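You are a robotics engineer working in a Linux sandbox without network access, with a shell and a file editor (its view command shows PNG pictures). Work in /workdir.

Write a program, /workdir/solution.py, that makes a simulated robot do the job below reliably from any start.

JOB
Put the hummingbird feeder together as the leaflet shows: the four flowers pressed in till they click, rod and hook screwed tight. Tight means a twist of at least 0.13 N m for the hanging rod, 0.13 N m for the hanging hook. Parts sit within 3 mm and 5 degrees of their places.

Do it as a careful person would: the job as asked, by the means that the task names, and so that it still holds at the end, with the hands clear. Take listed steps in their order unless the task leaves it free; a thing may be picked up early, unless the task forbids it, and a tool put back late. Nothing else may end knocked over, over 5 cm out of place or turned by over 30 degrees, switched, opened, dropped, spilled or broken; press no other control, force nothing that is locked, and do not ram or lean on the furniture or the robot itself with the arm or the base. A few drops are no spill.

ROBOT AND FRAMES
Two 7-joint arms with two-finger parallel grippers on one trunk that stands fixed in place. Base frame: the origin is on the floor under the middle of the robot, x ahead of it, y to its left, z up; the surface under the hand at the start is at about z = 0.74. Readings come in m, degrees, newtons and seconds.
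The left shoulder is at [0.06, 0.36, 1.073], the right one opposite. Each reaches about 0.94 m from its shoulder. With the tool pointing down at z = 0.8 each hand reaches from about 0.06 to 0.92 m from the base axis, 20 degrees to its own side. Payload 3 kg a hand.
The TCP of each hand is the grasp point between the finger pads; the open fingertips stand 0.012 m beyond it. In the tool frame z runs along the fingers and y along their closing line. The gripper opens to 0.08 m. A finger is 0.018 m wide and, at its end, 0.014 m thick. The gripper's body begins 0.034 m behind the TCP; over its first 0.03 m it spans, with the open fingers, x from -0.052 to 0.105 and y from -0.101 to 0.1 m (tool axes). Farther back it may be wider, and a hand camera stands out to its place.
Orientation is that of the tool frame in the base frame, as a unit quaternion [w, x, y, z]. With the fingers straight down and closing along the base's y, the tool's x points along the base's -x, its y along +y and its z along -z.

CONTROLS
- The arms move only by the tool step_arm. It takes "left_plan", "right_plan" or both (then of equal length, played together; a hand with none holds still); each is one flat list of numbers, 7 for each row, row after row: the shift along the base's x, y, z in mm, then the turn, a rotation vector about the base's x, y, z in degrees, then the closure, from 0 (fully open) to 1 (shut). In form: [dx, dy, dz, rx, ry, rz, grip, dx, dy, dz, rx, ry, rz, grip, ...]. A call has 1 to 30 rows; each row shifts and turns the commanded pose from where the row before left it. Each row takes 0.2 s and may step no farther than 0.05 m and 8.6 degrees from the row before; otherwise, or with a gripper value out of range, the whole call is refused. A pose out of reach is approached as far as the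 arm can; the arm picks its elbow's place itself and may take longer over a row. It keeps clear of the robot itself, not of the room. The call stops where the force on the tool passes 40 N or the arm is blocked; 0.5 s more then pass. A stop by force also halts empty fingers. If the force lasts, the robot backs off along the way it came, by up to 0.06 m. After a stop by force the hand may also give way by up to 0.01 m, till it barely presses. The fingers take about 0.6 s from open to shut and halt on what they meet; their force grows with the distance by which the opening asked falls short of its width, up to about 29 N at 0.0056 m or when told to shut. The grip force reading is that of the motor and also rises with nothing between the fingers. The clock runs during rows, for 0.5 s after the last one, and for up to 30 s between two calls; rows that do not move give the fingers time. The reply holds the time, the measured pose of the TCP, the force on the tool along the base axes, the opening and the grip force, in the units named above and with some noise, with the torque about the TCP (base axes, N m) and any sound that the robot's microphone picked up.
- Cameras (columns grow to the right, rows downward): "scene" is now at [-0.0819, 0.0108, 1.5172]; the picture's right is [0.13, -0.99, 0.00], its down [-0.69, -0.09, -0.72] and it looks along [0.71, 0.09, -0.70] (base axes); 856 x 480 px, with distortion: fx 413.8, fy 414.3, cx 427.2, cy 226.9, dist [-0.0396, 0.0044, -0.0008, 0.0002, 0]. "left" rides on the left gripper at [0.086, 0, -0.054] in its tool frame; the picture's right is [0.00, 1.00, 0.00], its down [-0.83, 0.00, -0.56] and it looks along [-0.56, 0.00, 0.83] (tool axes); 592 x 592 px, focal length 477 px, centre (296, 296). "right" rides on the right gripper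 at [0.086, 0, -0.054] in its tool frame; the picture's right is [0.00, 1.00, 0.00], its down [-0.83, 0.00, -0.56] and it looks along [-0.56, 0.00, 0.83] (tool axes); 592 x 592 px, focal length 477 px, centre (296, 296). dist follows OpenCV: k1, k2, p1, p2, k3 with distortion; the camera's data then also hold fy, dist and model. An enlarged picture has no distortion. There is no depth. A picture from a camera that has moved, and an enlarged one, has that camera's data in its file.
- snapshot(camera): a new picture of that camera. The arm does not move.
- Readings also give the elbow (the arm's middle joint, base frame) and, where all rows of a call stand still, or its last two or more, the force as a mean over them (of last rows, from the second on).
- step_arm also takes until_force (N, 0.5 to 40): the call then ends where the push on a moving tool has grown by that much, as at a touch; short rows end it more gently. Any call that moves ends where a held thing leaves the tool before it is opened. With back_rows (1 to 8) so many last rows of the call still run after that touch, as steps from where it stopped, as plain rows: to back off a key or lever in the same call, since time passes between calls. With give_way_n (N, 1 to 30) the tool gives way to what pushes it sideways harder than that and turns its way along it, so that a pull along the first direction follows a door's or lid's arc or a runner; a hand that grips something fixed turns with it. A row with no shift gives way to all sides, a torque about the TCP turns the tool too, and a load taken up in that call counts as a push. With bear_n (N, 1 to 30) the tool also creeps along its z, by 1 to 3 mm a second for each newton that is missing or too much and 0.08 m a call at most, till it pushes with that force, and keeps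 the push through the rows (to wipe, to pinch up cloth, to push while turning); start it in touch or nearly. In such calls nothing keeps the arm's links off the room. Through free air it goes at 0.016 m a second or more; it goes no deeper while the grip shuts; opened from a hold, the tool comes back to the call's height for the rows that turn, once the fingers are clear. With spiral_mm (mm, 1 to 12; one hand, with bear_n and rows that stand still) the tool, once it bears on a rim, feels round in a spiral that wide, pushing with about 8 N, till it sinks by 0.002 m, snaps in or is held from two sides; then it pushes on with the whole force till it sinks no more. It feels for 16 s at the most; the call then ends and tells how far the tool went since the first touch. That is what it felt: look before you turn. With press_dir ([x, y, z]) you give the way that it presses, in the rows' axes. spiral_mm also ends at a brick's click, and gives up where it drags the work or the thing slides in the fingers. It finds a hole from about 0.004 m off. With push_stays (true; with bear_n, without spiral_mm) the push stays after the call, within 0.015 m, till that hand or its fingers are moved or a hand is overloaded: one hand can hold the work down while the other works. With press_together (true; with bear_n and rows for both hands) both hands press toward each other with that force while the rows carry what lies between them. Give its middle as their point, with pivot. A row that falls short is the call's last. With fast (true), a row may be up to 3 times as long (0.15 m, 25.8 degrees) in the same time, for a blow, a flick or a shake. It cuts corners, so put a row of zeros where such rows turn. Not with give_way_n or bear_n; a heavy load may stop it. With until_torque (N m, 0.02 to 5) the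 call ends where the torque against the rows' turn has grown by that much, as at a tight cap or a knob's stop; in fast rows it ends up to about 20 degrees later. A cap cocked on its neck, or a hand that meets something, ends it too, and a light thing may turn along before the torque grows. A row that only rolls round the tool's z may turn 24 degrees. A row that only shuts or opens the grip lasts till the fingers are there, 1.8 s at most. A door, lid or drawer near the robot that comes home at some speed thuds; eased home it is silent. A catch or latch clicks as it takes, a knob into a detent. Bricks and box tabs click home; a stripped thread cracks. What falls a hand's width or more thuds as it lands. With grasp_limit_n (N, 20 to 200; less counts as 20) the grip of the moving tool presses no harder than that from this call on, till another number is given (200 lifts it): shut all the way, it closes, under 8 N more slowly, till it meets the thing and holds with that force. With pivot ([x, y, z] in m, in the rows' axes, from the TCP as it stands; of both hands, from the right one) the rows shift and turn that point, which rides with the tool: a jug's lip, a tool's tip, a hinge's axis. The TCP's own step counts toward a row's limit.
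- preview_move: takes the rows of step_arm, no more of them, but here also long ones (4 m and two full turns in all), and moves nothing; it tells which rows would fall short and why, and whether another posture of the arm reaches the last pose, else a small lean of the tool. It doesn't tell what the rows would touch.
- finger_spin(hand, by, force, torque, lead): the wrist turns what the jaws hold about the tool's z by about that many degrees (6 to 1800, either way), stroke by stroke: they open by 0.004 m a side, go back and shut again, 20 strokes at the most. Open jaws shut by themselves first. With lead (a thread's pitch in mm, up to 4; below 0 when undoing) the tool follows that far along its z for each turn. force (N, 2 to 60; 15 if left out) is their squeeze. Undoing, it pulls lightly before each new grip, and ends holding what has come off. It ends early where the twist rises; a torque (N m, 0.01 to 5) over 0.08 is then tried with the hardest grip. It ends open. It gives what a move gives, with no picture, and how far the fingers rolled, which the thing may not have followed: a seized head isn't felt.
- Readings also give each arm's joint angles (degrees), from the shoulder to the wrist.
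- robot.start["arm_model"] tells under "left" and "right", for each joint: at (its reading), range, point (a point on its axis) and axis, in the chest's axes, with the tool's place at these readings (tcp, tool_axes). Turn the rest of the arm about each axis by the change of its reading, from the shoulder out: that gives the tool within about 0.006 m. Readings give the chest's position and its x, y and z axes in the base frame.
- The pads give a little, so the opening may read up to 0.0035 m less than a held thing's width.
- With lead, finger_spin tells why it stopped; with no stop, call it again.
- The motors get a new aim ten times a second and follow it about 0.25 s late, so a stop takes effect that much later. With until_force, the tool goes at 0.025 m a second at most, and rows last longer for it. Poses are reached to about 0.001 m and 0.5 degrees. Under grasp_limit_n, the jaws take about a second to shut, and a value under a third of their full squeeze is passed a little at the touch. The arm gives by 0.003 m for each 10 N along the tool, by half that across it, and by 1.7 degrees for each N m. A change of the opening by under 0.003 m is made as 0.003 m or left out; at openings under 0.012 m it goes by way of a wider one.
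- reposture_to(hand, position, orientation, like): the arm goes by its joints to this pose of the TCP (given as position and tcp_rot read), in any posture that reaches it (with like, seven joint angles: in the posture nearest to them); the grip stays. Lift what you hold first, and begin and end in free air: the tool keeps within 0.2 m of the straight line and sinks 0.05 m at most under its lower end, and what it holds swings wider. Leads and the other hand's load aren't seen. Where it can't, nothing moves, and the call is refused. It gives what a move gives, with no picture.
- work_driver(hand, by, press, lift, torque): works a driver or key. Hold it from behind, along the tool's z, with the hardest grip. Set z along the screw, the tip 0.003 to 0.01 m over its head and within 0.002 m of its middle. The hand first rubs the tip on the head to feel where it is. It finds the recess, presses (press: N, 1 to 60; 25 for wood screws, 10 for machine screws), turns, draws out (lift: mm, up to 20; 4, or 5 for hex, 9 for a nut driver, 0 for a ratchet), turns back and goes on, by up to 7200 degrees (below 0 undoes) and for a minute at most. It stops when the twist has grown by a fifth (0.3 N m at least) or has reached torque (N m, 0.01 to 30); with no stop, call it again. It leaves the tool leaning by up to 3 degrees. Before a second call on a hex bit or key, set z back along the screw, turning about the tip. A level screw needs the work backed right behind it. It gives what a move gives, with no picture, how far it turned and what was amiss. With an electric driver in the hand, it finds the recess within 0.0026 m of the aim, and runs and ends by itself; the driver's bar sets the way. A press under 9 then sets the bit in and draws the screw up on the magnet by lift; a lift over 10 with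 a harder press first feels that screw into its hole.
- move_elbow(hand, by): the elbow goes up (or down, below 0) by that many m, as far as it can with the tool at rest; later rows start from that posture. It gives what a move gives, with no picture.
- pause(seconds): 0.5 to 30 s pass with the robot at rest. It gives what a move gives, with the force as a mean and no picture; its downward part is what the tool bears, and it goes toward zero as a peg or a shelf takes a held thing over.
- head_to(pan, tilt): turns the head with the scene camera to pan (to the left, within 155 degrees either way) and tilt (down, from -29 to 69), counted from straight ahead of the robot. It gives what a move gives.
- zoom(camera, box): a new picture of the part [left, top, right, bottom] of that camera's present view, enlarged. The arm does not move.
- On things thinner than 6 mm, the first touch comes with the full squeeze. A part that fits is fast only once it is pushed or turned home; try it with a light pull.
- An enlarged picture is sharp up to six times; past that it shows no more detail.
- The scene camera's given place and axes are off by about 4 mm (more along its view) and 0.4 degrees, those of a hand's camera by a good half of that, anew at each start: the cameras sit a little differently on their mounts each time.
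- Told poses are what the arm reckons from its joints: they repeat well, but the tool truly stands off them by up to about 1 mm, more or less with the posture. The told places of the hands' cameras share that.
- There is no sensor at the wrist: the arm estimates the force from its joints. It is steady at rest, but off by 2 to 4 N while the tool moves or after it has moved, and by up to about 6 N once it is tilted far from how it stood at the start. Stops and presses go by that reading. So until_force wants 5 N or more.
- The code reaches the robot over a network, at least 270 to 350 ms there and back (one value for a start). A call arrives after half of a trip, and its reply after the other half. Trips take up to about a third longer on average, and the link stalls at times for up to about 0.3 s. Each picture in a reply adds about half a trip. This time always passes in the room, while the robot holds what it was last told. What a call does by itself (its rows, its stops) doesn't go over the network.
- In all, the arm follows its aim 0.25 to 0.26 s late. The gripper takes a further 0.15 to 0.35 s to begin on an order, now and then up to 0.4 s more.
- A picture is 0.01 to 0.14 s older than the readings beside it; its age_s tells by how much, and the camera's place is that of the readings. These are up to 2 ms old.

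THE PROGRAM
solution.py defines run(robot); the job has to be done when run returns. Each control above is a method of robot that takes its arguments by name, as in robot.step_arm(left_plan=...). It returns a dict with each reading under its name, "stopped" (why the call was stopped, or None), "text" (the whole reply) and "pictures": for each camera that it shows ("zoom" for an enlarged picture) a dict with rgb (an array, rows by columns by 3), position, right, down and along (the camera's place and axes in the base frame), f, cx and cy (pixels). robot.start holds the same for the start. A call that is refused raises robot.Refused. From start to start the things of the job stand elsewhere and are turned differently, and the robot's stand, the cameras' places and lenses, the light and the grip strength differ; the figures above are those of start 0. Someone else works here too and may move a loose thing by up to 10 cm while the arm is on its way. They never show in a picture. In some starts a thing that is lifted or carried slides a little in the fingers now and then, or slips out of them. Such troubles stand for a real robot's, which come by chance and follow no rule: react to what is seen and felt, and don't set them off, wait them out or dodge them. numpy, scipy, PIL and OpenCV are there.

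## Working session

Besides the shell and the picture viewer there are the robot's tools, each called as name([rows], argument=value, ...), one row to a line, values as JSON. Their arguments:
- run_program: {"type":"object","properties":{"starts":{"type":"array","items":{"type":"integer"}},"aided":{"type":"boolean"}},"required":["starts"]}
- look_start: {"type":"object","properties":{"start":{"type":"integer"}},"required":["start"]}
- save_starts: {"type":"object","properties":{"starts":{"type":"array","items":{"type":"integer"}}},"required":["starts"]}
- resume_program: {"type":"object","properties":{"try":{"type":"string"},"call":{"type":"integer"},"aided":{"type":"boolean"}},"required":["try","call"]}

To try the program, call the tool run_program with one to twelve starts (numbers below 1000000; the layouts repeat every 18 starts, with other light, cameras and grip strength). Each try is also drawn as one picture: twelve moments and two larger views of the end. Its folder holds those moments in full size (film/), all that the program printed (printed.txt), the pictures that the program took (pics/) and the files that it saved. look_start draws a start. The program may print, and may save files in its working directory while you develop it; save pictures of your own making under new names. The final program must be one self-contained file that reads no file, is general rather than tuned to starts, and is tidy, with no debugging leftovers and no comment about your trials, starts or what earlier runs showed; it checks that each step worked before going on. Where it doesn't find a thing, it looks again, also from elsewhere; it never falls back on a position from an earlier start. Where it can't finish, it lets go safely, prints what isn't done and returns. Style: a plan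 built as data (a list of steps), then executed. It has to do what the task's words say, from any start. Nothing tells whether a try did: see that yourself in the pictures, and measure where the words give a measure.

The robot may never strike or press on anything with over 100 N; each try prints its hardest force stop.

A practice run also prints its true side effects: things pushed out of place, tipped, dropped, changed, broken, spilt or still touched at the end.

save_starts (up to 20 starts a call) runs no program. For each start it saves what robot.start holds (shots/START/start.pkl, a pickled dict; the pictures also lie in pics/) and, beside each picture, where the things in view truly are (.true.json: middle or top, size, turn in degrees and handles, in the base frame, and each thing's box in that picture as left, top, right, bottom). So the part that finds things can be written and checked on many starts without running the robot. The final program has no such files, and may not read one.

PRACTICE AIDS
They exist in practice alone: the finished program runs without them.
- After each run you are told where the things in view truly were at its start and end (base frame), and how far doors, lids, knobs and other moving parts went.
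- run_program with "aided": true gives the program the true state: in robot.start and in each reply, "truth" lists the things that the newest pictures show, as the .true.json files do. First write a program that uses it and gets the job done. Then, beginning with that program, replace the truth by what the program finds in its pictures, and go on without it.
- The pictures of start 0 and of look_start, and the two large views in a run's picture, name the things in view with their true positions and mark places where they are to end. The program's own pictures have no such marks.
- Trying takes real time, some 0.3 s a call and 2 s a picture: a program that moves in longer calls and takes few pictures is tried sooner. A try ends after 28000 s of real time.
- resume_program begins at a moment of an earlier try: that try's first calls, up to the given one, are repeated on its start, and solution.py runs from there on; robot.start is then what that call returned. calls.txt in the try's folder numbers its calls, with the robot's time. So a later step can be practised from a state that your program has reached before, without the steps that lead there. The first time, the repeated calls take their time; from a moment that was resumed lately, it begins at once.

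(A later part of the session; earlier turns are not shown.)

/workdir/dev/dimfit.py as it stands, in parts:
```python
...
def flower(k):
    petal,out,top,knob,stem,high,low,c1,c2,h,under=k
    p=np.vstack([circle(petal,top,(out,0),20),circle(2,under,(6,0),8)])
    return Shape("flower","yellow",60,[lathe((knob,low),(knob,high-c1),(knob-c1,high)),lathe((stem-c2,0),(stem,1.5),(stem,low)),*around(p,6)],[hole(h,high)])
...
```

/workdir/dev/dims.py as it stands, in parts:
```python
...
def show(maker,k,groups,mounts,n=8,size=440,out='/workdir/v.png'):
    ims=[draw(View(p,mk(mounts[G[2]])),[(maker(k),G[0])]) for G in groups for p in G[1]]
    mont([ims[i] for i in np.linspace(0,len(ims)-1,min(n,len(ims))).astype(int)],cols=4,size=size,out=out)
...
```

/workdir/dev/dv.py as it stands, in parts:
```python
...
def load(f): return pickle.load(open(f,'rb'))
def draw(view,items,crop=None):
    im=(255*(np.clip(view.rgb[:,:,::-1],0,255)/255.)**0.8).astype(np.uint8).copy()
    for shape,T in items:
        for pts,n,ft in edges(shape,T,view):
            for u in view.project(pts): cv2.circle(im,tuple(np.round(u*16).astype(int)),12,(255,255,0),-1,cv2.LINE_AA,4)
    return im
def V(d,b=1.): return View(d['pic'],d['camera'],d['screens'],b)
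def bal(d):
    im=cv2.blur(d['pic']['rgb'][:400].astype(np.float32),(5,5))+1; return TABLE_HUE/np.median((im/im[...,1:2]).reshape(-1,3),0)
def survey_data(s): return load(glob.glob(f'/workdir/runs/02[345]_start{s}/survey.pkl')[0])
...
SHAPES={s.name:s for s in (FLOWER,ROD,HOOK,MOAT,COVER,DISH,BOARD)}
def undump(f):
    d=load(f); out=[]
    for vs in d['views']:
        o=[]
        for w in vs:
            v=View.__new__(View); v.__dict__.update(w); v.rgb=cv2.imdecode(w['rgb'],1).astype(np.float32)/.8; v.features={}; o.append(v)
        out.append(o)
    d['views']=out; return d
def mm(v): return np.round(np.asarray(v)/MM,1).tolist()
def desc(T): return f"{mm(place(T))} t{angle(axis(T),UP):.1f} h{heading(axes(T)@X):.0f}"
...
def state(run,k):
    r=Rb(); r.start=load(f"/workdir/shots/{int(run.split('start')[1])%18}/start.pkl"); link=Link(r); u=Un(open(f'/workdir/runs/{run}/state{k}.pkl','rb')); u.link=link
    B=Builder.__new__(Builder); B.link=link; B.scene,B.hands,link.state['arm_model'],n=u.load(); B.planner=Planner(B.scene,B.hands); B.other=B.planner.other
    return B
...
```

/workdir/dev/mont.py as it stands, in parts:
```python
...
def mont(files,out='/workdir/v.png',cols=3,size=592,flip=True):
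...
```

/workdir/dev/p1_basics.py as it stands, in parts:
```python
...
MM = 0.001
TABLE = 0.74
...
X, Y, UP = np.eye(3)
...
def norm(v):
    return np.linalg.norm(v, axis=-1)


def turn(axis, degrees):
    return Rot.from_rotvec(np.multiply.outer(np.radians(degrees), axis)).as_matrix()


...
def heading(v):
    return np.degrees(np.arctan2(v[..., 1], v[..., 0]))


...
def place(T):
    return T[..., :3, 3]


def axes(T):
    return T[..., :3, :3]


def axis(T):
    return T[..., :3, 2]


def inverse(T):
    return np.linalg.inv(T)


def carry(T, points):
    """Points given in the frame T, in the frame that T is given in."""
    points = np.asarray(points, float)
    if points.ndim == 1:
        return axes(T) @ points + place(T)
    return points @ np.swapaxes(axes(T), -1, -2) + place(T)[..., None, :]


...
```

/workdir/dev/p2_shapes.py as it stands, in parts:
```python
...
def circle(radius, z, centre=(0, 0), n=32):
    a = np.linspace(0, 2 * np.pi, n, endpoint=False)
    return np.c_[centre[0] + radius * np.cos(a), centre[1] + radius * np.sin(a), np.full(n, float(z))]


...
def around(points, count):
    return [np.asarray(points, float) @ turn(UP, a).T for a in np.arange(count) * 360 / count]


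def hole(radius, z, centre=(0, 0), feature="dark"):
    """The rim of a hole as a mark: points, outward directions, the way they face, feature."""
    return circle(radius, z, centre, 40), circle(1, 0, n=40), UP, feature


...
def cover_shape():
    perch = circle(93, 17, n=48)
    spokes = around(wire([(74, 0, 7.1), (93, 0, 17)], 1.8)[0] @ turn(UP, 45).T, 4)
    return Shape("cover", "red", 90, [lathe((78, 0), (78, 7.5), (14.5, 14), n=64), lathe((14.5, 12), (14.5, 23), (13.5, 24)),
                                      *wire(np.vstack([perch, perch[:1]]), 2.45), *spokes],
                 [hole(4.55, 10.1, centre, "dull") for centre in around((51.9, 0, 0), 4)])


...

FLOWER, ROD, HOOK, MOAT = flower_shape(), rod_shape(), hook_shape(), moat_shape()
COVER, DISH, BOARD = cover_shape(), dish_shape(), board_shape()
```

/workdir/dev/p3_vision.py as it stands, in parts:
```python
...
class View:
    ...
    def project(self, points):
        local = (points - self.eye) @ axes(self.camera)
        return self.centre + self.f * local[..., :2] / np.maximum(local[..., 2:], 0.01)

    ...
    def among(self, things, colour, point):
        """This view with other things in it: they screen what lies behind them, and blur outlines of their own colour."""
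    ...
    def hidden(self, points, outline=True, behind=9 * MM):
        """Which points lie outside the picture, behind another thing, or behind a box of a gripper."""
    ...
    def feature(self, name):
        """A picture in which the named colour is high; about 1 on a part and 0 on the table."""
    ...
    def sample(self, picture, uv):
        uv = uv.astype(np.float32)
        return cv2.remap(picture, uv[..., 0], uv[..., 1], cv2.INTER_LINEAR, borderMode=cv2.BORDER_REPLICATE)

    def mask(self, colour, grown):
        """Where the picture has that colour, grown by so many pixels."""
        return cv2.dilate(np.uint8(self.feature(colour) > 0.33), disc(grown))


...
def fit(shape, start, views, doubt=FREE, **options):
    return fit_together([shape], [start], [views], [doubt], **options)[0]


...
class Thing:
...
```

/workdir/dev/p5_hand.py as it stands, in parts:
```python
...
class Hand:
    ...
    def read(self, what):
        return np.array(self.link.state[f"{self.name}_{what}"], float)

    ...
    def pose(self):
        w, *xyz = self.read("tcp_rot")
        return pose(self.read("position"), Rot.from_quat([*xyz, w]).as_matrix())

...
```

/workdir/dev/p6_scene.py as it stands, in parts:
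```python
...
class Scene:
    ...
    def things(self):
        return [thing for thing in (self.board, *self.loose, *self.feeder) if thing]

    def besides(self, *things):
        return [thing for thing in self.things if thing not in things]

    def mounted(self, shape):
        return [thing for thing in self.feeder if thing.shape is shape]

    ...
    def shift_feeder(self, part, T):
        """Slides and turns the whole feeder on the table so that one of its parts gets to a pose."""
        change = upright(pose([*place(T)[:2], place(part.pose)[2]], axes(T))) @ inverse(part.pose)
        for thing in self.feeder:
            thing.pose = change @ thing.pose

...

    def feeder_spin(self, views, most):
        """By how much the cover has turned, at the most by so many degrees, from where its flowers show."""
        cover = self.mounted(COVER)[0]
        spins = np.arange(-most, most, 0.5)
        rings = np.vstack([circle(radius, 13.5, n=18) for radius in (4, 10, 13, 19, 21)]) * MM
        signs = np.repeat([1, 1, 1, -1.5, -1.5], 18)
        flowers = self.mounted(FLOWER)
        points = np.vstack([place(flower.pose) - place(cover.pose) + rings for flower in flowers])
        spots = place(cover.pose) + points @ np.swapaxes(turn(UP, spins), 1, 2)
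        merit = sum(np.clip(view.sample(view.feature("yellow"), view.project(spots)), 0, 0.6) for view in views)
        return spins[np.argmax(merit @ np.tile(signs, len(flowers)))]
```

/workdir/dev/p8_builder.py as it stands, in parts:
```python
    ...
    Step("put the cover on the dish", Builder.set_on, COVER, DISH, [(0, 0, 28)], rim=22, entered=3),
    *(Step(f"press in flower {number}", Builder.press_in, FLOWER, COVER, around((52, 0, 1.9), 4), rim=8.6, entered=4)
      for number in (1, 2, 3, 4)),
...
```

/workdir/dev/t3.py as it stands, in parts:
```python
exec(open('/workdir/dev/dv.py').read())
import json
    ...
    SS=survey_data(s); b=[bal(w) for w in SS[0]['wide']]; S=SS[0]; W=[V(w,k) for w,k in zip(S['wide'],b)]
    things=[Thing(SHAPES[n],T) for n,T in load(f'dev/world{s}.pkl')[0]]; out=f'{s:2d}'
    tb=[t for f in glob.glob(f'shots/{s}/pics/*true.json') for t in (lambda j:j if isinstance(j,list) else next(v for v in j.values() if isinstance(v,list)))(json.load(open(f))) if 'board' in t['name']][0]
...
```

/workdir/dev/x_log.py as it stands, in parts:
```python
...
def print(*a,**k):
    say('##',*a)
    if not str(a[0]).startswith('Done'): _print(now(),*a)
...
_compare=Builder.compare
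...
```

```bash
cd /workdir; export OMP_NUM_THREADS=1 OPENBLAS_NUM_THREADS=1; cat dev/mont.py; cat > dev/t.py <<'E'
exec(open('/workdir/dev/dv.py').read())
ims=[]
for s in range(18):
    SS=survey_data(s); S=SS[0]
    tr,zz=[z for z in S['zooms'] if 'hook' in z[0]['name']][0]
    W=dict((n,T) for n,T in load(f'dev/world{s}.pkl')[0]); H=inverse(W['board'])@W['hook']
    print(s,tr['centre'],tr['tilt'],'in board',mm(place(H)),axis(H).round(2),(axes(H)@Y).round(2))
    if tr['tilt']>20:
      for z in zz:
        im=cv2.resize((255*(z['pic']['rgb'][:,:,::-1]/255.)**0.8).astype(np.uint8),(300,300)); cv2.putText(im,str(s),(4,22),0,.8,(255,255,255),2); ims.append(im)
ims=np.array(ims).reshape(5,6,300,300,3); cv2.imwrite('v.png',np.vstack([np.hstack(r) for r in ims]))
E
python3 dev/t.py
```

```text
import sys,cv2,numpy as np,os
def mont(files,out='/workdir/v.png',cols=3,size=592,flip=True):
    ims=[]
    for f in files:
        im=cv2.imread(f) if isinstance(f,str) else f
        if flip: im=im[::-1,::-1].copy()
        s=size/max(im.shape[:2]); im=cv2.resize(im,None,fx=s,fy=s,interpolation=cv2.INTER_AREA)
        c=np.zeros((size,size,3),np.uint8); c[:im.shape[0],:im.shape[1]]=im[:size,:size]
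        if isinstance(f,str): cv2.putText(c,os.path.basename(f)[:-4],(5,18),0,0.55,(0,255,0),1)
        ims.append(c)
    while len(ims)%cols: ims.append(np.zeros_like(ims[0]))
    cv2.imwrite(out,np.vstack([np.hstack(ims[i:i+cols]) for i in range(0,len(ims),cols)]))
if __name__=='__main__':
    mont(sys.argv[4:],cols=int(sys.argv[1]),size=int(sys.argv[2]),flip=sys.argv[3]=='1')
0 [0.727, -0.056, 0.758] 91 in board [-51.8, -16.7, 17.9] [-0.94  0.33 -0.02] [-0.09 -0.18  0.98]
1 [0.671, -0.219, 0.778] 0 in board [84.2, -61.4, 6.4] [-0.  0.  1.] [-0.73  0.68 -0.  ]
2 [0.732, 0.025, 0.756] 99 in board [15.4, -17.8, 20.7] [-0.83  0.53 -0.17] [-0.25 -0.08  0.97]
3 [0.763, -0.183, 0.756] 98 in board [92.8, 61.6, 18.3] [-0.02 -0.99 -0.13] [-0.26 -0.12  0.96]
4 [0.776, -0.23, 0.759] 90 in board [88.9, 71.0, 17.9] [ 0.2  -0.98  0.01] [0.19 0.04 0.98]
5 [0.767, -0.127, 0.756] 98 in board [68.2, 48.6, 18.5] [-0.85 -0.51 -0.14] [ 0.01 -0.29  0.96]
6 [0.736, -0.211, 0.756] 98 in board [50.3, 18.4, 19.4] [ 0.84 -0.53 -0.14] [0.25 0.15 0.96]
7 [0.64, -0.173, 0.754] 84 in board [99.2, -121.8, 11.1] [-0.4   0.91  0.11] [ 0.02 -0.11  0.99]
8 [0.832, -0.13, 0.748] 98 in board [74.7, 99.8, 11.1] [-0.99 -0.05 -0.14] [-0.12 -0.26  0.96]
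9 [0.807, -0.263, 0.748] 100 in board [120.9, 44.7, 13.0] [ 0.24  0.95 -0.19] [-0.11  0.22  0.97]
10 [0.639, -0.078, 0.75] 94 in board [22.6, -97.1, 11.6] [-0.99  0.07 -0.07] [-0.1  -0.44  0.89]
11 [0.824, -0.2, 0.754] 84 in board [130.3, 116.4, 10.2] [-0.5  -0.86  0.1 ] [0.07 0.08 0.99]
12 [0.828, -0.121, 0.753] 86 in board [114.5, 103.0, 10.4] [-0.94 -0.33  0.07] [-0.08  0.4   0.91]
13 [0.78, 0.036, 0.754] 84 in board [-146.7, 21.2, 10.2] [0.83 0.55 0.1 ] [-0.1  -0.04  0.99]
14 [0.721, -0.015, 0.778] 0 in board [-19.7, -64.6, 8.7] [-0.  0.  1.] [-0.72 -0.7   0.  ]
15 [0.767, -0.153, 0.778] 0 in board [68.0, 33.7, 6.8] [0. 0. 1.] [-0.  1. -0.]
16 [0.733, -0.16, 0.756] 98 in board [45.8, 4.8, 20.2] [ 0.97 -0.19 -0.13] [0.17 0.23 0.96]
17 [0.741, -0.314, 0.748] 98 in board [128.2, -23.6, 11.9] [ 0.03  0.99 -0.14] [0.26 0.13 0.96]
```

View /workdir/v.png

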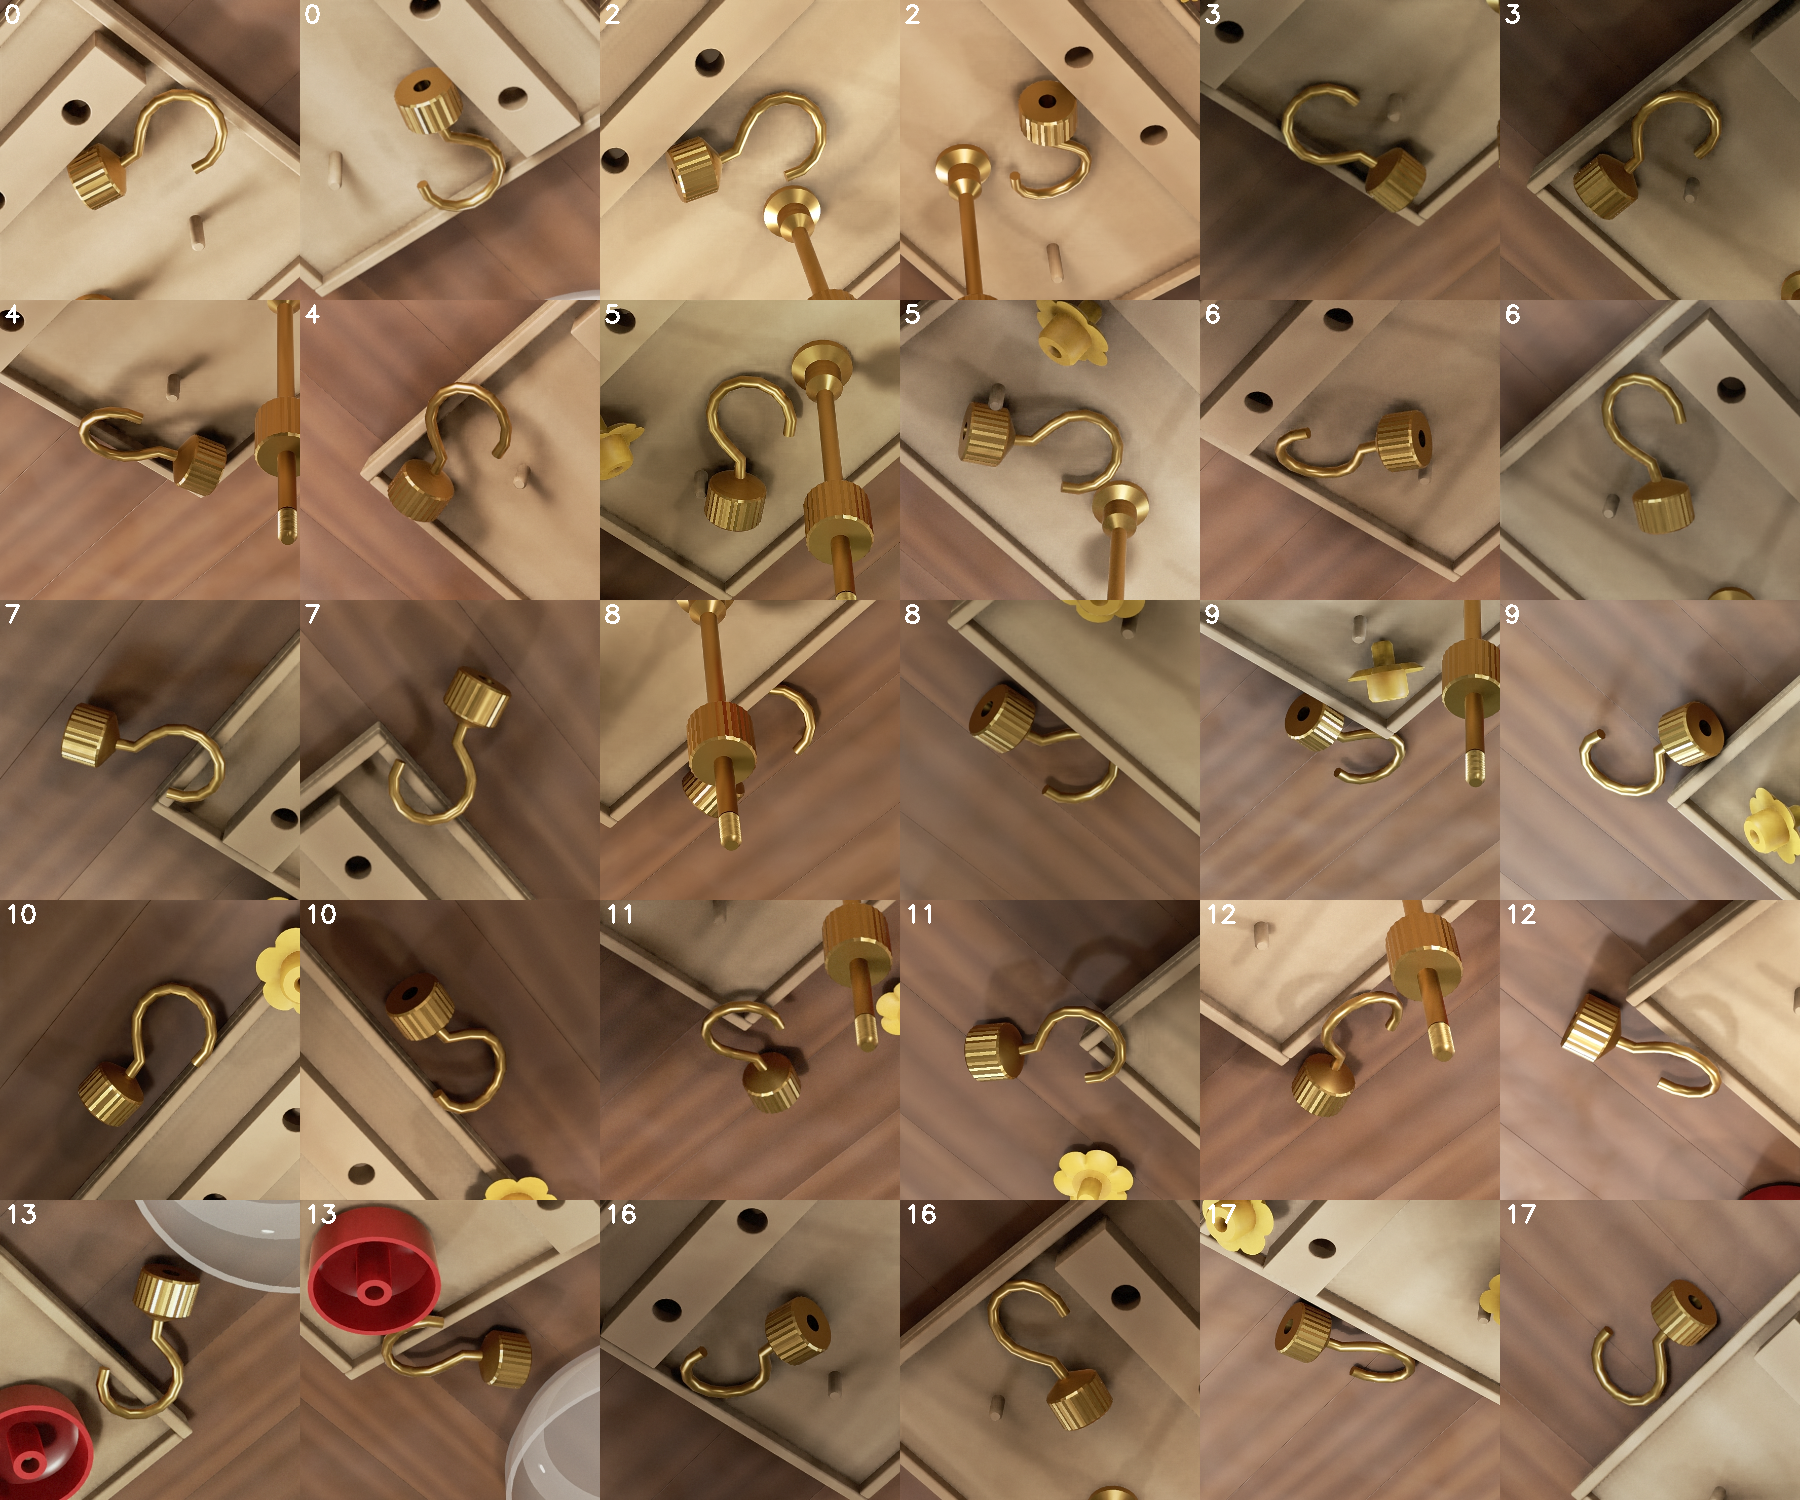

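```bash
cd /workdir; export OMP_NUM_THREADS=1 OPENBLAS_NUM_THREADS=1; ls runs/027_start1/d*compare* runs/027_start7/d*compare* | head -40; grep -n "compare\|TRUTH feeder cover\|=====" runs/027_start7/printed.txt | head -50 | cut -c1-200; cat > dev/t.py <<'E'
exec(open('/workdir/dev/dv.py').read())
ims=[]
for f in ('runs/027_start1/d0165_compare.pkl','runs/027_start1/d0211_compare.pkl'):
    d=undump(f)
    for v in d['views'][1]:
        ims.append(cv2.resize(draw(v,[(COVER,d['poses'][1])]),(592,592)))
        x=v.feature('dull'); ims.append(cv2.resize(cv2.cvtColor(np.uint8(np.clip((x+5.3)*90,0,255)),cv2.COLOR_GRAY2BGR),(592,592)))
mont(ims,cols=4,size=480,flip=False)
E
python3 dev/t.py
```

```text
runs/027_start1/d0132_compare.pkl
runs/027_start1/d0136_compare.pkl
runs/027_start1/d0144_compare.pkl
runs/027_start1/d0165_compare.pkl
runs/027_start1/d0172_compare.pkl
runs/027_start1/d0179_compare.pkl
runs/027_start1/d0183_compare.pkl
runs/027_start1/d0187_compare.pkl
runs/027_start1/d0211_compare.pkl
runs/027_start1/d0250_compare.pkl
runs/027_start1/d0275_compare.pkl
runs/027_start1/d0301_compare.pkl
runs/027_start7/d0060_compare.pkl
runs/027_start7/d0068_compare.pkl
runs/027_start7/d0087_compare.pkl
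runs/027_start7/d0091_compare.pkl
runs/027_start7/d0115_compare.pkl
runs/027_start7/d0158_compare.pkl
runs/027_start7/d0162_compare.pkl
runs/027_start7/d0204_compare.pkl
runs/027_start7/d0208_compare.pkl
runs/027_start7/d0215_compare.pkl
runs/027_start7/d0218_compare.pkl
runs/027_start7/d0222_compare.pkl
runs/027_start7/d0229_compare.pkl
runs/027_start7/d0236_compare.pkl
runs/027_start7/d0243_compare.pkl
runs/027_start7/d0250_compare.pkl
runs/027_start7/d0286_compare.pkl
runs/027_start7/d0312_compare.pkl
1:[   2    0.0] ===== 0 set the dish out
30:[  43   59.0] ===== 1 put the cover on the dish
39:[  60   88.8]  compare cover 0.75 0.44 part [554.2, 168.7, 802.9] t0.7 h-1 by [-0.2, 0.2, -0.6] base [554.9, 165.9, 739.9] t0.0 h0 by [1.1, -3.5, -0.2]
43:[  68   99.6] compare cover 0.57 0.08 part [554.7, 166.9, 768.5] t0.2 h1 by [-0.0, 0.2, 0.5] base [554.4, 168.3, 739.7] t0.0 h1 by [-0.3, 1.5, -0.3]
45:[  70  102.6]    TRUTH feeder cover [554.0, 168.0, 780.0] yaw 97.0 tilt 0
47:[  70  102.6] ===== 2 press in flower 1
58:[  87  133.0]  compare flower 0.88 0.84 part [554.9, 115.6, 793.2] t0.9 h-178 by [-0.4, 0.0, 0.4] base [555.0, 167.5, 768.2] t0.4 h6 by [0.7, -0.6, 0.2]
59:[  91  137.1]  compare flower 0.90 0.87 part [560.9, 115.5, 793.3] t0.4 h-178 by [-0.0, -0.3, 0.1] base [554.8, 167.3, 768.3] t0.5 h6 by [-0.2, -0.3, 0.2]
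69:[  98  148.1] ===== 3 press in flower 2
80:[ 115  181.6]  compare flower 0.81 0.89 part [503.4, 160.6, 793.3] t1.0 h22 by [-0.2, -0.9, 0.6] base [555.2, 167.4, 768.6] t0.3 h7 by [0.4, 0.0, 0.5]
89:[ 122  193.1] ===== 4 press in flower 3
118:[ 158  252.1]  compare flower 0.70 0.77 part [548.8, 216.0, 791.9] t3.4 h-12 by [-0.8, -1.4, -0.1] base [554.4, 167.6, 769.0] t0.1 h6 by [-1.0, 1.7, 0.9]
119:[ 162  256.1]  compare flower 0.93 0.78 part [549.2, 218.7, 791.2] t1.0 h6 by [0.4, 0.3, -0.0] base [554.5, 167.4, 768.8] t0.1 h6 by [0.0, -0.1, 0.8]
128:[ 170  268.9] ===== 5 press in flower 4
156:[ 204  323.3]  compare flower 0.60 0.53 part [504.0, 159.1, 792.4] t1.1 h-66 by [0.3, -0.2, -0.0] base [553.9, 168.6, 768.1] t0.4 h-173 by [-1.1, 2.2, 0.0]
157:[ 208  327.4]  compare flower 0.57 0.53 part [502.0, 162.6, 792.8] t0.5 h-66 by [-0.2, -0.2, -0.1] base [554.0, 168.3, 768.5] t0.3 h-173 by [0.1, -0.1, 0.5]
160:[ 215  335.2]  compare flower 0.30 0.51 part [498.9, 162.9, 794.1] t2.2 h-66 by [-2.7, 0.4, 1.4] base [554.7, 168.4, 768.7] t0.2 h-174 by [0.7, -0.0, 0.7]
162:[ 218  335.2]  compare flower 0.64 0.52 part [497.9, 161.5, 796.2] t10.3 h-62 by [1.1, -1.7, 0.2] base [554.6, 168.9, 768.5] t0.3 h-173 by [-0.1, 0.6, 0.4]
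163:[ 222  341.4]  compare flower 0.61 0.51 part [502.3, 163.0, 796.8] t1.2 h-60 by [-0.0, -0.3, 0.0] base [554.3, 168.9, 768.3] t0.3 h-173 by [-0.1, 0.1, 0.3]
166:[ 229  349.2]  compare flower 0.61 0.53 part [501.9, 163.8, 792.7] t1.7 h-62 by [0.0, 0.7, -0.0] base [555.2, 169.2, 768.3] t0.3 h-174 by [0.7, 0.3, 0.3]
169:[ 236  356.9]  compare flower 0.55 0.54 part [504.8, 164.2, 792.5] t0.9 h-62 by [0.3, 0.1, 0.1] base [557.2, 169.8, 768.1] t0.3 h-174 by [1.9, 0.6, 0.1]
172:[ 243  364.8]  compare flower 0.56 0.52 part [504.8, 165.3, 792.7] t1.2 h-61 by [-0.3, -0.5, -0.0] base [558.5, 171.3, 768.3] t0.3 h-175 by [1.3, 1.4, 0.2]
175:[ 250  372.7]  compare flower 0.59 0.55 part [504.6, 168.0, 792.5] t1.7 h-62 by [0.0, 0.7, -0.0] base [558.5, 172.0, 768.1] t0.3 h-175 by [-0.2, 0.7, 0.1]
200:[ 286  430.8]  compare flower 0.84 0.68 part [612.1, 177.0, 792.2] t1.4 h80 by [0.4, 0.4, -0.2] base [559.2, 171.1, 768.5] t0.1 h5 by [-1.0, 0.3, 0.5]
209:[ 294  443.0] ===== 6 screw the rod on
220:[ 312  477.1]  compare rod 0.87 0.79 part [559.1, 171.1, 817.3] t0.4 h106 by [0.1, 0.9, -0.0] base [560.8, 171.7, 768.8] t0.2 h5 by [1.6, 0.6, 0.8]
```

View /workdir/v.png

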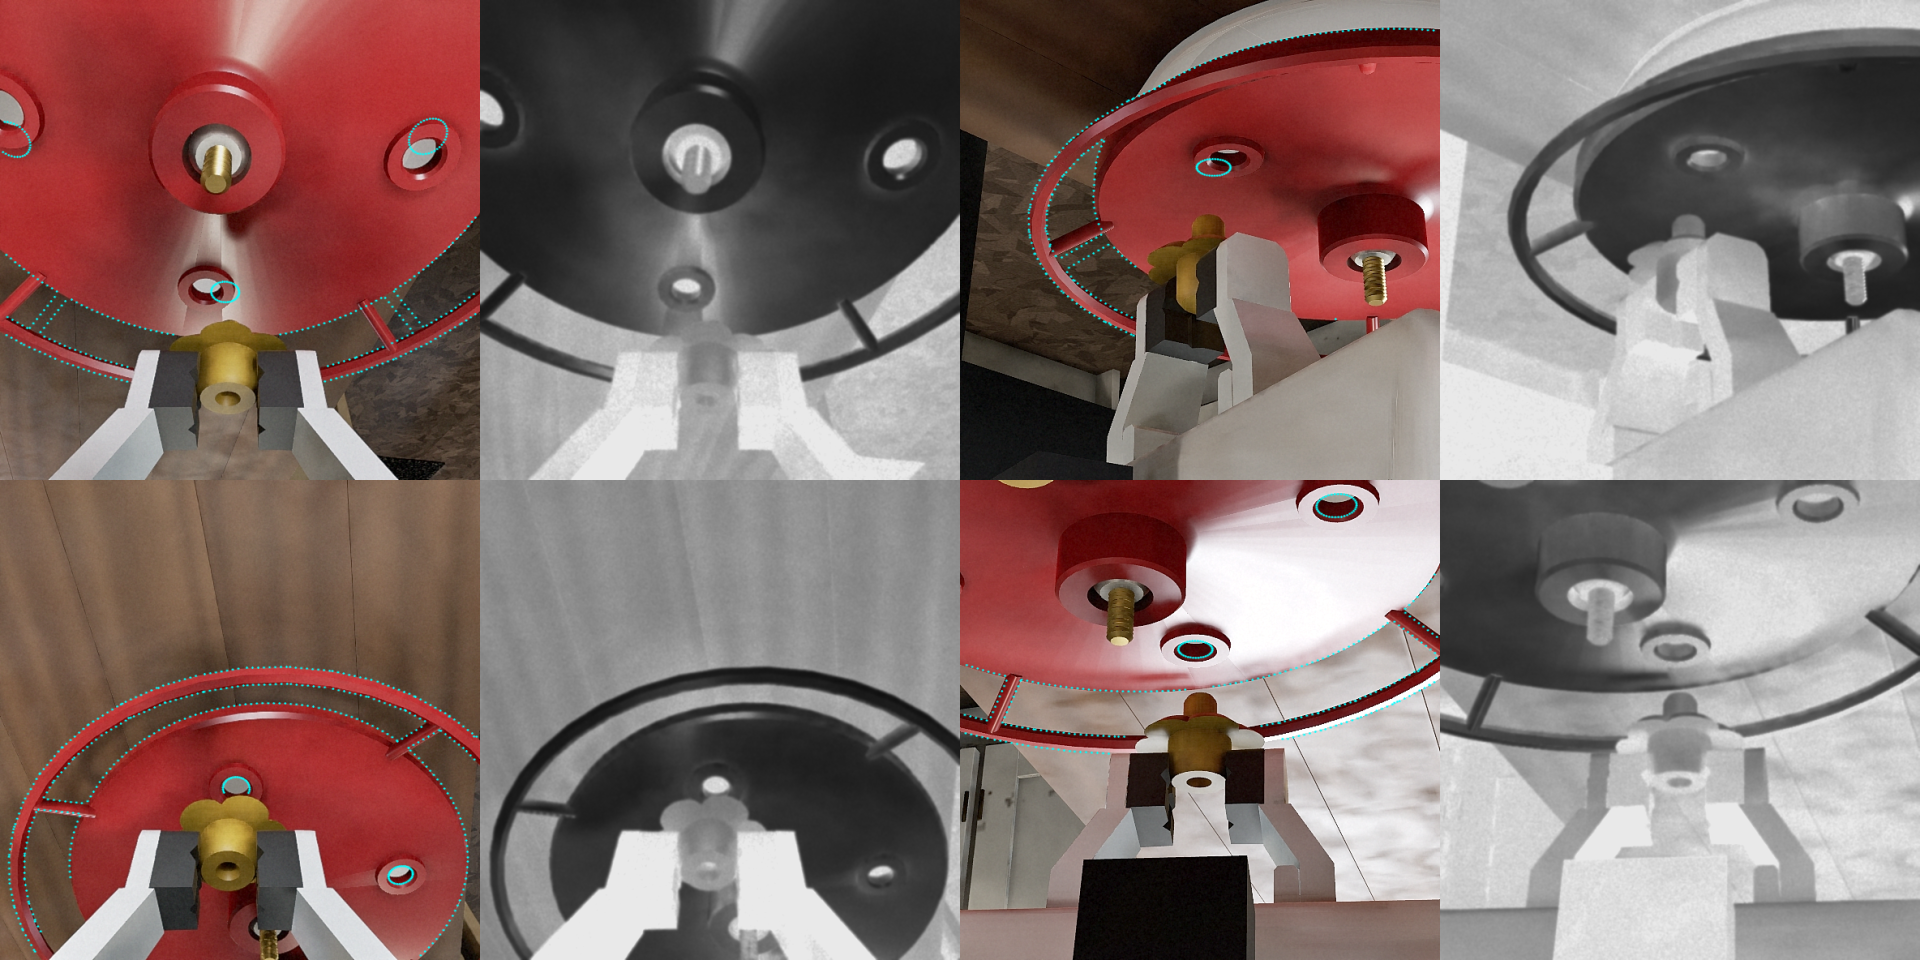

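```bash
cd /workdir; export OMP_NUM_THREADS=1 OPENBLAS_NUM_THREADS=1; mkdir -p dev/bak1; cp dev/p*.py dev/x_log.py dev/bak1/
python3 - <<'E'
import re
def sub(f,a,b,n=1):
    s=open(f).read(); assert s.count(a)>=1,(f,a); assert n==0 or s.count(a)==n,(f,a,s.count(a)); open(f,'w').write(s.replace(a,b))
# ---- shapes
sub('dev/p2_shapes.py','[hole(4.55, 10.1, centre, "dull") for centre in around((51.9, 0, 0), 4)]','[hole(4.55, 10.1, port, "dull") for port in PORTS]')
sub('dev/p2_shapes.py','FLOWER, ROD, HOOK, MOAT = ','PORTS = around((52, 0, 1.9), 4)\nFLOWER, ROD, HOOK, MOAT = ')
sub('dev/p8_builder.py','around((52, 0, 1.9), 4)','PORTS')
# ---- spin
s=open('dev/p6_scene.py').read(); i=s.index('    def feeder_spin')
s=s[:i]+'''    def feeder_spin(self, views, most, load=None):
        """By how much the cover has turned, at the most by so many degrees, from where its spokes and flowers show."""
        cover, flowers = self.mounted(COVER)[0], self.mounted(FLOWER)
        spins = np.arange(-most, most, 0.5)
        frames, merit = cover.pose @ pose(R=turn(UP, spins)), -np.abs(spins) / 1000
        spokes = [np.vstack(around(np.linspace((81, y, 10.7), (89, y, 14.9), 5) @ turn(UP, 45).T, 4)) for y in (0, -4.5, 4.5)]
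        petals, beyond = (np.vstack([circle(radius, 13.5, n=18) for radius in radii]) for radii in ((4, 10, 13), (19, 21)))
        for view in views:
            view = view.among({*self.besides(cover, *flowers, *self.mounted(DISH)), load} - {None}, None, cover.middle)
            middle, *sides = (view.shows("red", carry(frames, points * MM)) for points in spokes)
            merit += np.nansum(middle - np.maximum(*sides), 1) / 10
            for port in PORTS:
                inner, outer = (np.nansum(view.shows("yellow", carry(frames, (port + points) * MM)), 1) / len(points)
                                for points in (petals, beyond))
                filled = any(norm(place(flower.pose) - carry(cover.pose, port * MM)) < 0.01 for flower in flowers)
                merit += inner - outer if filled else -inner
        return spins[np.argmax(merit)]

    def turn_feeder(self, views, most, load=None):
        """Takes up the turn that the feeder shows, and returns it."""
        cover, spin = self.mounted(COVER)[0], self.feeder_spin(views, most, load)
        self.shift_feeder(cover, cover.pose @ pose(R=turn(UP, spin)))
        return spin

'''
open('dev/p6_scene.py','w').write(s)
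sub('dev/p3_vision.py','''    def mask(self, colour, grown):''','''    def shows(self, colour, spots):
        """How much of a colour shows at rows of points in space; not a number where they are hidden."""
        values = np.clip(self.sample(self.feature(colour), self.project(spots)), 0, 0.6)
        return np.where(self.hidden(spots.reshape(-1, 3)).reshape(values.shape), np.nan, values)

    def mask(self, colour, grown):''')
E
cat > dev/t.py <<'E'
exec(open('/workdir/dev/dv.py').read())
import time
for run,items,true in (('027_start1',((2,165),(2,172),(2,187),(3,211),(4,250),(5,275),(6,301)),None),('027_start7',((2,87),(3,115),(4,158),(4,162),(5,286),(6,312)),None)):
    for k,n in items:
        B=state(run,k); d=undump(f'runs/{run}/d{n:04d}_compare.pkl'); sc=B.scene; cv=sc.mounted(COVER)[0]; views=d['views'][1]; out=[]
        ld=Thing(SHAPES[d['shapes'][0]],d['poses'][0]); sc.loose=[]
        for vs in (views,views[:1],views[1:]):
            for off,e in ((0,0*X),(-20,X*2*MM),(100,Y*2*MM)):
                sc.shift_feeder(cv,pose(place(d['poses'][1])+e,turn(UP,5+off))); t0=time.time()
                sc.turn_feeder(vs,180,ld); out.append(round(float(heading(axes(cv.pose)@X)),1))
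        print(run,k,n,'fit',round(float(heading(axes(d['poses'][1])@X)),1),out,round(time.time()-t0,2))
E
python3 dev/t.py
```

```text
027_start1 2 165 fit 12.8 [6.0, 6.5, 96.0, 5.5, 7.5, 96.0, 6.0, 6.0, 98.0] 0.49
027_start1 2 172 fit 12.4 [5.0, 7.0, 95.5, 5.5, 7.0, 95.5, 5.0, 5.0, 97.0] 0.47
027_start1 2 187 fit 5.5 [5.5, 5.5, 96.0, 5.0, 6.0, 95.5, 5.5, 5.5, 97.0] 0.48
027_start1 3 211 fit 3.7 [4.0, 3.5, 93.5, 4.0, 3.5, 93.5, 4.0, 1.5, 93.5] 0.47
027_start1 4 250 fit 3.8 [4.5, 4.0, -176.5, 4.5, 4.0, -177.5, 4.5, 6.0, -172.0] 0.47
027_start1 5 275 fit 3.8 [3.5, 4.0, 4.0, 3.5, 4.0, 3.5, 3.5, 4.0, 5.0] 0.49
027_start1 6 301 fit 3.8 [4.0, 4.0, 94.0, 4.5, 4.0, 94.0, 4.0, 2.5, 93.5] 0.49
027_start7 2 87 fit 6.0 [5.5, 5.5, 96.0, 5.5, 5.5, 96.0, 5.5, 4.0, 95.5] 0.48
027_start7 3 115 fit 6.5 [7.5, 6.5, 8.5, 5.5, 5.0, 6.5, 7.5, 6.5, 8.5] 0.48
027_start7 4 158 fit 6.3 [6.0, 7.0, 7.0, 7.5, 7.5, 7.0, 6.0, 5.0, 9.5] 0.47
027_start7 4 162 fit 6.4 [6.0, 7.0, 7.0, 6.0, 7.0, 7.0, 9.5, 5.5, 8.5] 0.47
027_start7 5 286 fit 4.7 [3.5, 2.5, 4.5, 3.5, 2.5, 5.0, 8.0, 6.5, -175.5] 0.45
027_start7 6 312 fit 4.7 [5.0, 4.5, 94.5, 4.5, 5.0, -175.5, 5.0, 3.5, 94.5] 0.46
```

```bash
cd /workdir; export OMP_NUM_THREADS=1 OPENBLAS_NUM_THREADS=1; cat > dev/t.py <<'E'
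exec(open('/workdir/dev/dv.py').read())
for s in range(18):
    S=survey_data(s)[0]; things=[Thing(SHAPES[n],T) for n,T in load(f'dev/world{s}.pkl')[0]]; out=f'{s:2d}'
    for t in things[3:]:
        tr,zz=min(S['zooms'],key=lambda z:norm(z[0]['centre']-t.middle)); c=t.cloud; low=c[np.argmin(c[:,2])]; b=carry(inverse(things[0].pose),low)
        inside=np.all(np.abs(b[:2])<[.108,.078])
        out+=f" | {t.shape.name[:2]}{tr['tilt']:3.0f} {'B' if inside else 'T'} true{(tr['foot_top_z'][0]-TABLE)/MM:3.0f} seen{(low[2]-TABLE)/MM:5.1f}"
    print(out)
E
python3 dev/t.py
```

```text
 0 | ro  0 B true  8 seen  6.9 | ho 91 B true  3 seen  6.7 | fl180 T true  0 seen  1.1 | fl 42 T true-10 seen  3.2 | fl 42 T true -9 seen  0.5 | fl122 T true-11 seen  0.9 | mo  0 T true  0 seen  0.7
 1 | ro  0 B true  8 seen  6.9 | fl  0 T true  0 seen  2.1 | fl  0 T true  0 seen  1.4 | fl122 T true -8 seen -1.5 | ho  0 B true  8 seen  6.4 | fl 42 T true-12 seen -1.4 | mo  0 B true  8 seen  6.6
 2 | ro  0 B true  8 seen  7.9 | fl 42 T true-10 seen  3.1 | ho 99 B true -3 seen  7.7 | fl 42 T true-12 seen  3.5 | fl 51 B true  0 seen 11.0 | fl 42 T true-12 seen  3.1 | mo  0 T true  0 seen  1.0
 3 | ro  0 B true  8 seen  6.2 | fl180 T true  0 seen -0.6 | fl 42 T true-10 seen  3.8 | fl 42 B true -2 seen  6.9 | ho 98 B true -3 seen  5.8 | fl 42 T true-10 seen  1.0 | mo  0 B true  8 seen  6.7
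 4 | ro  0 B true  8 seen  7.3 | fl 42 B true -4 seen  9.4 | fl  0 T true  0 seen  4.5 | fl 42 B true -4 seen  8.1 | fl 42 T true-10 seen  1.8 | ho 90 B true  5 seen  7.0 | mo  0 T true  0 seen -0.1
 5 | ro  0 B true  8 seen  7.2 | fl  0 T true  0 seen  1.5 | fl180 T true  0 seen  1.0 | fl  0 T true  0 seen  0.8 | fl 42 B true -2 seen  6.4 | ho 98 B true -3 seen  5.9 | mo  0 T true  0 seen -0.8
 6 | ro  0 B true  8 seen  6.8 | fl180 T true  0 seen  2.6 | fl 42 T true-10 seen  3.4 | ho 98 B true -3 seen  6.9 | fl 41 B true  0 seen  8.7 | fl122 T true -8 seen -1.0 | mo  0 B true  8 seen  6.7
 7 | ro  0 B true  8 seen  8.6 | fl  0 T true  0 seen  6.1 | fl  0 T true  0 seen  5.8 | fl  0 T true  0 seen  6.9 | fl  0 T true  0 seen  5.4 | ho 84 T true -1 seen  0.5 | mo  0 T true  0 seen  2.5
 8 | ro  0 B true  8 seen  7.1 | fl  0 B true  8 seen  9.4 | fl  0 T true  0 seen  2.7 | fl 42 B true -2 seen  6.9 | fl122 T true -8 seen -1.5 | ho 98 T true-11 seen -1.5 | mo  0 B true  8 seen  7.0
 9 | ro  0 B true  8 seen  7.2 | fl 42 B true -2 seen  8.9 | fl  0 T true  0 seen  4.7 | fl180 T true  0 seen  4.4 | fl 42 T true-10 seen  1.9 | ho100 T true-11 seen -0.6 | mo  0 T true  0 seen  0.9
10 | ro  0 B true  8 seen  7.1 | fl  0 T true 14 seen 19.2 | fl  0 T true  0 seen  4.6 | fl  0 T true  0 seen  3.6 | fl 42 B true -4 seen  9.4 | ho 94 T true-10 seen -0.2 | mo  0 T true  0 seen  0.9
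11 | ro  0 B true  8 seen  6.8 | fl  0 B true  8 seen 12.9 | fl180 T true  0 seen  3.1 | fl  0 T true  0 seen  3.9 | fl180 T true  0 seen  1.4 | ho 84 T true -1 seen -0.5 | mo  0 T true  0 seen  1.2
12 | ro  0 B true  8 seen  7.9 | fl  0 B true 14 seen 18.0 | fl  7 B true 12 seen 18.0 | fl180 T true  0 seen  5.1 | fl122 T true-11 seen  0.5 | ho 86 T true -6 seen -0.3 | mo  0 T true  0 seen  0.9
13 | ro  0 B true  8 seen  7.7 | fl  0 T true 14 seen 19.3 | fl  0 T true  0 seen  2.7 | fl  0 T true  0 seen  6.3 | fl180 T true  0 seen  4.5 | ho 84 T true  0 seen -0.5 | mo  0 B true  8 seen  6.9
14 | ro  0 B true  8 seen  8.2 | fl  0 T true  0 seen  4.0 | fl180 T true  0 seen  2.4 | fl180 T true  0 seen  3.6 | fl 42 B true -4 seen  8.3 | ho  0 B true  8 seen  8.6 | mo  0 B true  8 seen  7.5
15 | ro  0 B true  8 seen  7.2 | fl  0 B true 11 seen 15.7 | fl  0 T true  0 seen  1.9 | fl180 T true  0 seen  3.6 | fl  0 T true  0 seen  3.9 | ho  0 B true  8 seen  6.8 | mo  0 B true  8 seen  7.5
16 | ro  0 B true  8 seen  7.3 | fl  0 B true  8 seen 12.5 | fl  0 T true  0 seen  3.5 | fl  0 T true  0 seen  3.3 | fl180 T true  0 seen  3.5 | ho 98 B true -3 seen  7.7 | mo  0 B true  8 seen  7.9
17 | ro  0 B true  8 seen  7.1 | fl 30 B true  1 seen 11.3 | fl  0 B true  8 seen 10.1 | fl  0 T true  0 seen  3.3 | fl 42 T true-12 seen  2.7 | ho 98 T true-11 seen -0.7 | mo  0 B true  8 seen  6.7
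```

```bash
cd /workdir; export OMP_NUM_THREADS=1 OPENBLAS_NUM_THREADS=1; grep -h "add flower\|sight right flower\|sight left flower" runs/027_start7/printed.txt | head -14; cat > dev/t.py <<'E'
exec(open('/workdir/dev/dv.py').read())
ims=[]
for s in (7,12,1):
    SS=survey_data(s); S=SS[0]; b=[bal(w) for w in SS[0]['wide']]; things=[Thing(SHAPES[n],T) for n,T in load(f'dev/world{s}.pkl')[0]]
    for t in [t for t in things if t.shape is FLOWER][:2]:
        tr,zz=min(S['zooms'],key=lambda z:norm(z[0]['centre']-t.middle)); Z=[V(z,k) for z,k in zip(zz,b)]
        f=fit(FLOWER,t.pose,Z); print(s,tr['centre'],tr['size'],desc(f.pose),f.score,[mm(a.eye-v.eye) for a,v in zip(f.views,Z)])
        for v in f.views:
            u=v.project(t.middle).astype(int); im=draw(v,[(FLOWER,f.pose)]); ims.append(im[max(u[1]-170,0):u[1]+170,max(u[0]-170,0):u[0]+170])
mont(ims,cols=4,size=450,flip=True)
E
python3 dev/t.py
```

```text
[  16   16.5]  add flower -> [833.1, -194.3, 745.1] t1.6 h59
[  18   16.5]  add flower -> [761.9, 40.3, 744.7] t1.7 h129
[  20   16.5]  add flower -> [731.4, -210.3, 744.3] t1.5 h-89
[  22   16.5]  add flower -> [639.6, -41.0, 745.3] t0.9 h147
[  74  112.5]  sight right flower 0.97 moved(tool) [-1.1, 0.2, 2.7] 0.9deg [639.9, -40.6, 742.5] t0.2 h147
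[  80  122.2]  sight right flower 0.92 moved(tool) [-0.9, -0.0, 1.8] 0.8deg [640.5, -40.5, 789.9] t0.9 h146
[ 103  160.6]  sight right flower 0.87 moved(tool) [-0.3, 0.9, 2.3] 1.5deg [731.7, -209.5, 742.0] t0.1 h-89
[ 109  170.5]  sight right flower 0.87 moved(tool) [-1.6, -0.0, 1.6] 0.4deg [732.2, -210.3, 789.4] t0.3 h-89
[ 126  201.8]  sight left flower 0.11 moved(tool) [0.7, 0.1, 0.8] 1.7deg [762.5, 40.6, 743.8] t2.8 h127
[ 136  211.1]  add flower -> [833.2, -195.1, 745.5] t1.6 h-1
[ 138  211.1]  add flower -> [762.3, 39.4, 744.6] t1.7 h-51
[ 145  227.3]  sight right flower 0.93 moved(tool) [1.6, -2.0, 3.6] 1.4deg [835.9, -194.5, 742.3] t0.3 h-1
[ 151  237.0]  sight right flower 0.90 moved(tool) [-1.2, -0.1, 1.7] 0.4deg [834.7, -193.5, 789.7] t0.4 h-2
[ 174  278.1]  sight left flower 0.14 moved(tool) [1.0, -0.1, 0.7] 2.3deg [761.5, 40.5, 743.7] t2.1 h-51
7 [0.835, -0.194, 0.751] [0.029, 0.029, 0.023] [832.9, -194.6, 745.9] t1.4 h-1 0.9584436171072666 [[0.1, -1.9, 0.4], [-0.1, 1.9, -0.4]]
7 [0.763, 0.042, 0.751] [0.029, 0.029, 0.023] [762.2, 39.6, 745.7] t1.4 h9 0.966041326217943 [[0.7, -2.2, -0.2], [-0.7, 2.2, 0.2]]
12 [0.766, 0.072, 0.765] [0.029, 0.029, 0.023] [765.0, 71.4, 757.8] t1.0 h-179 0.9906730001895272 [[1.2, -1.4, 0.7], [-1.2, 1.4, -0.7]]
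12 [0.685, 0.069, 0.765] [0.029, 0.029, 0.023] [684.6, 69.6, 758.0] t7.7 h34 0.9877929059500545 [[1.1, -1.5, 0.4], [-1.1, 1.5, -0.4]]
1 [0.638, -0.12, 0.751] [0.029, 0.029, 0.023] [636.2, -119.7, 741.9] t0.4 h-39 0.9440953622545513 [[-0.2, -1.7, 0.7], [0.2, 1.7, -0.7]]
1 [0.827, -0.26, 0.751] [0.029, 0.029, 0.023] [824.4, -258.6, 741.2] t0.7 h-99 0.9523515396511426 [[0.0, -1.2, 0.8], [-0.0, 1.2, -0.8]]
```

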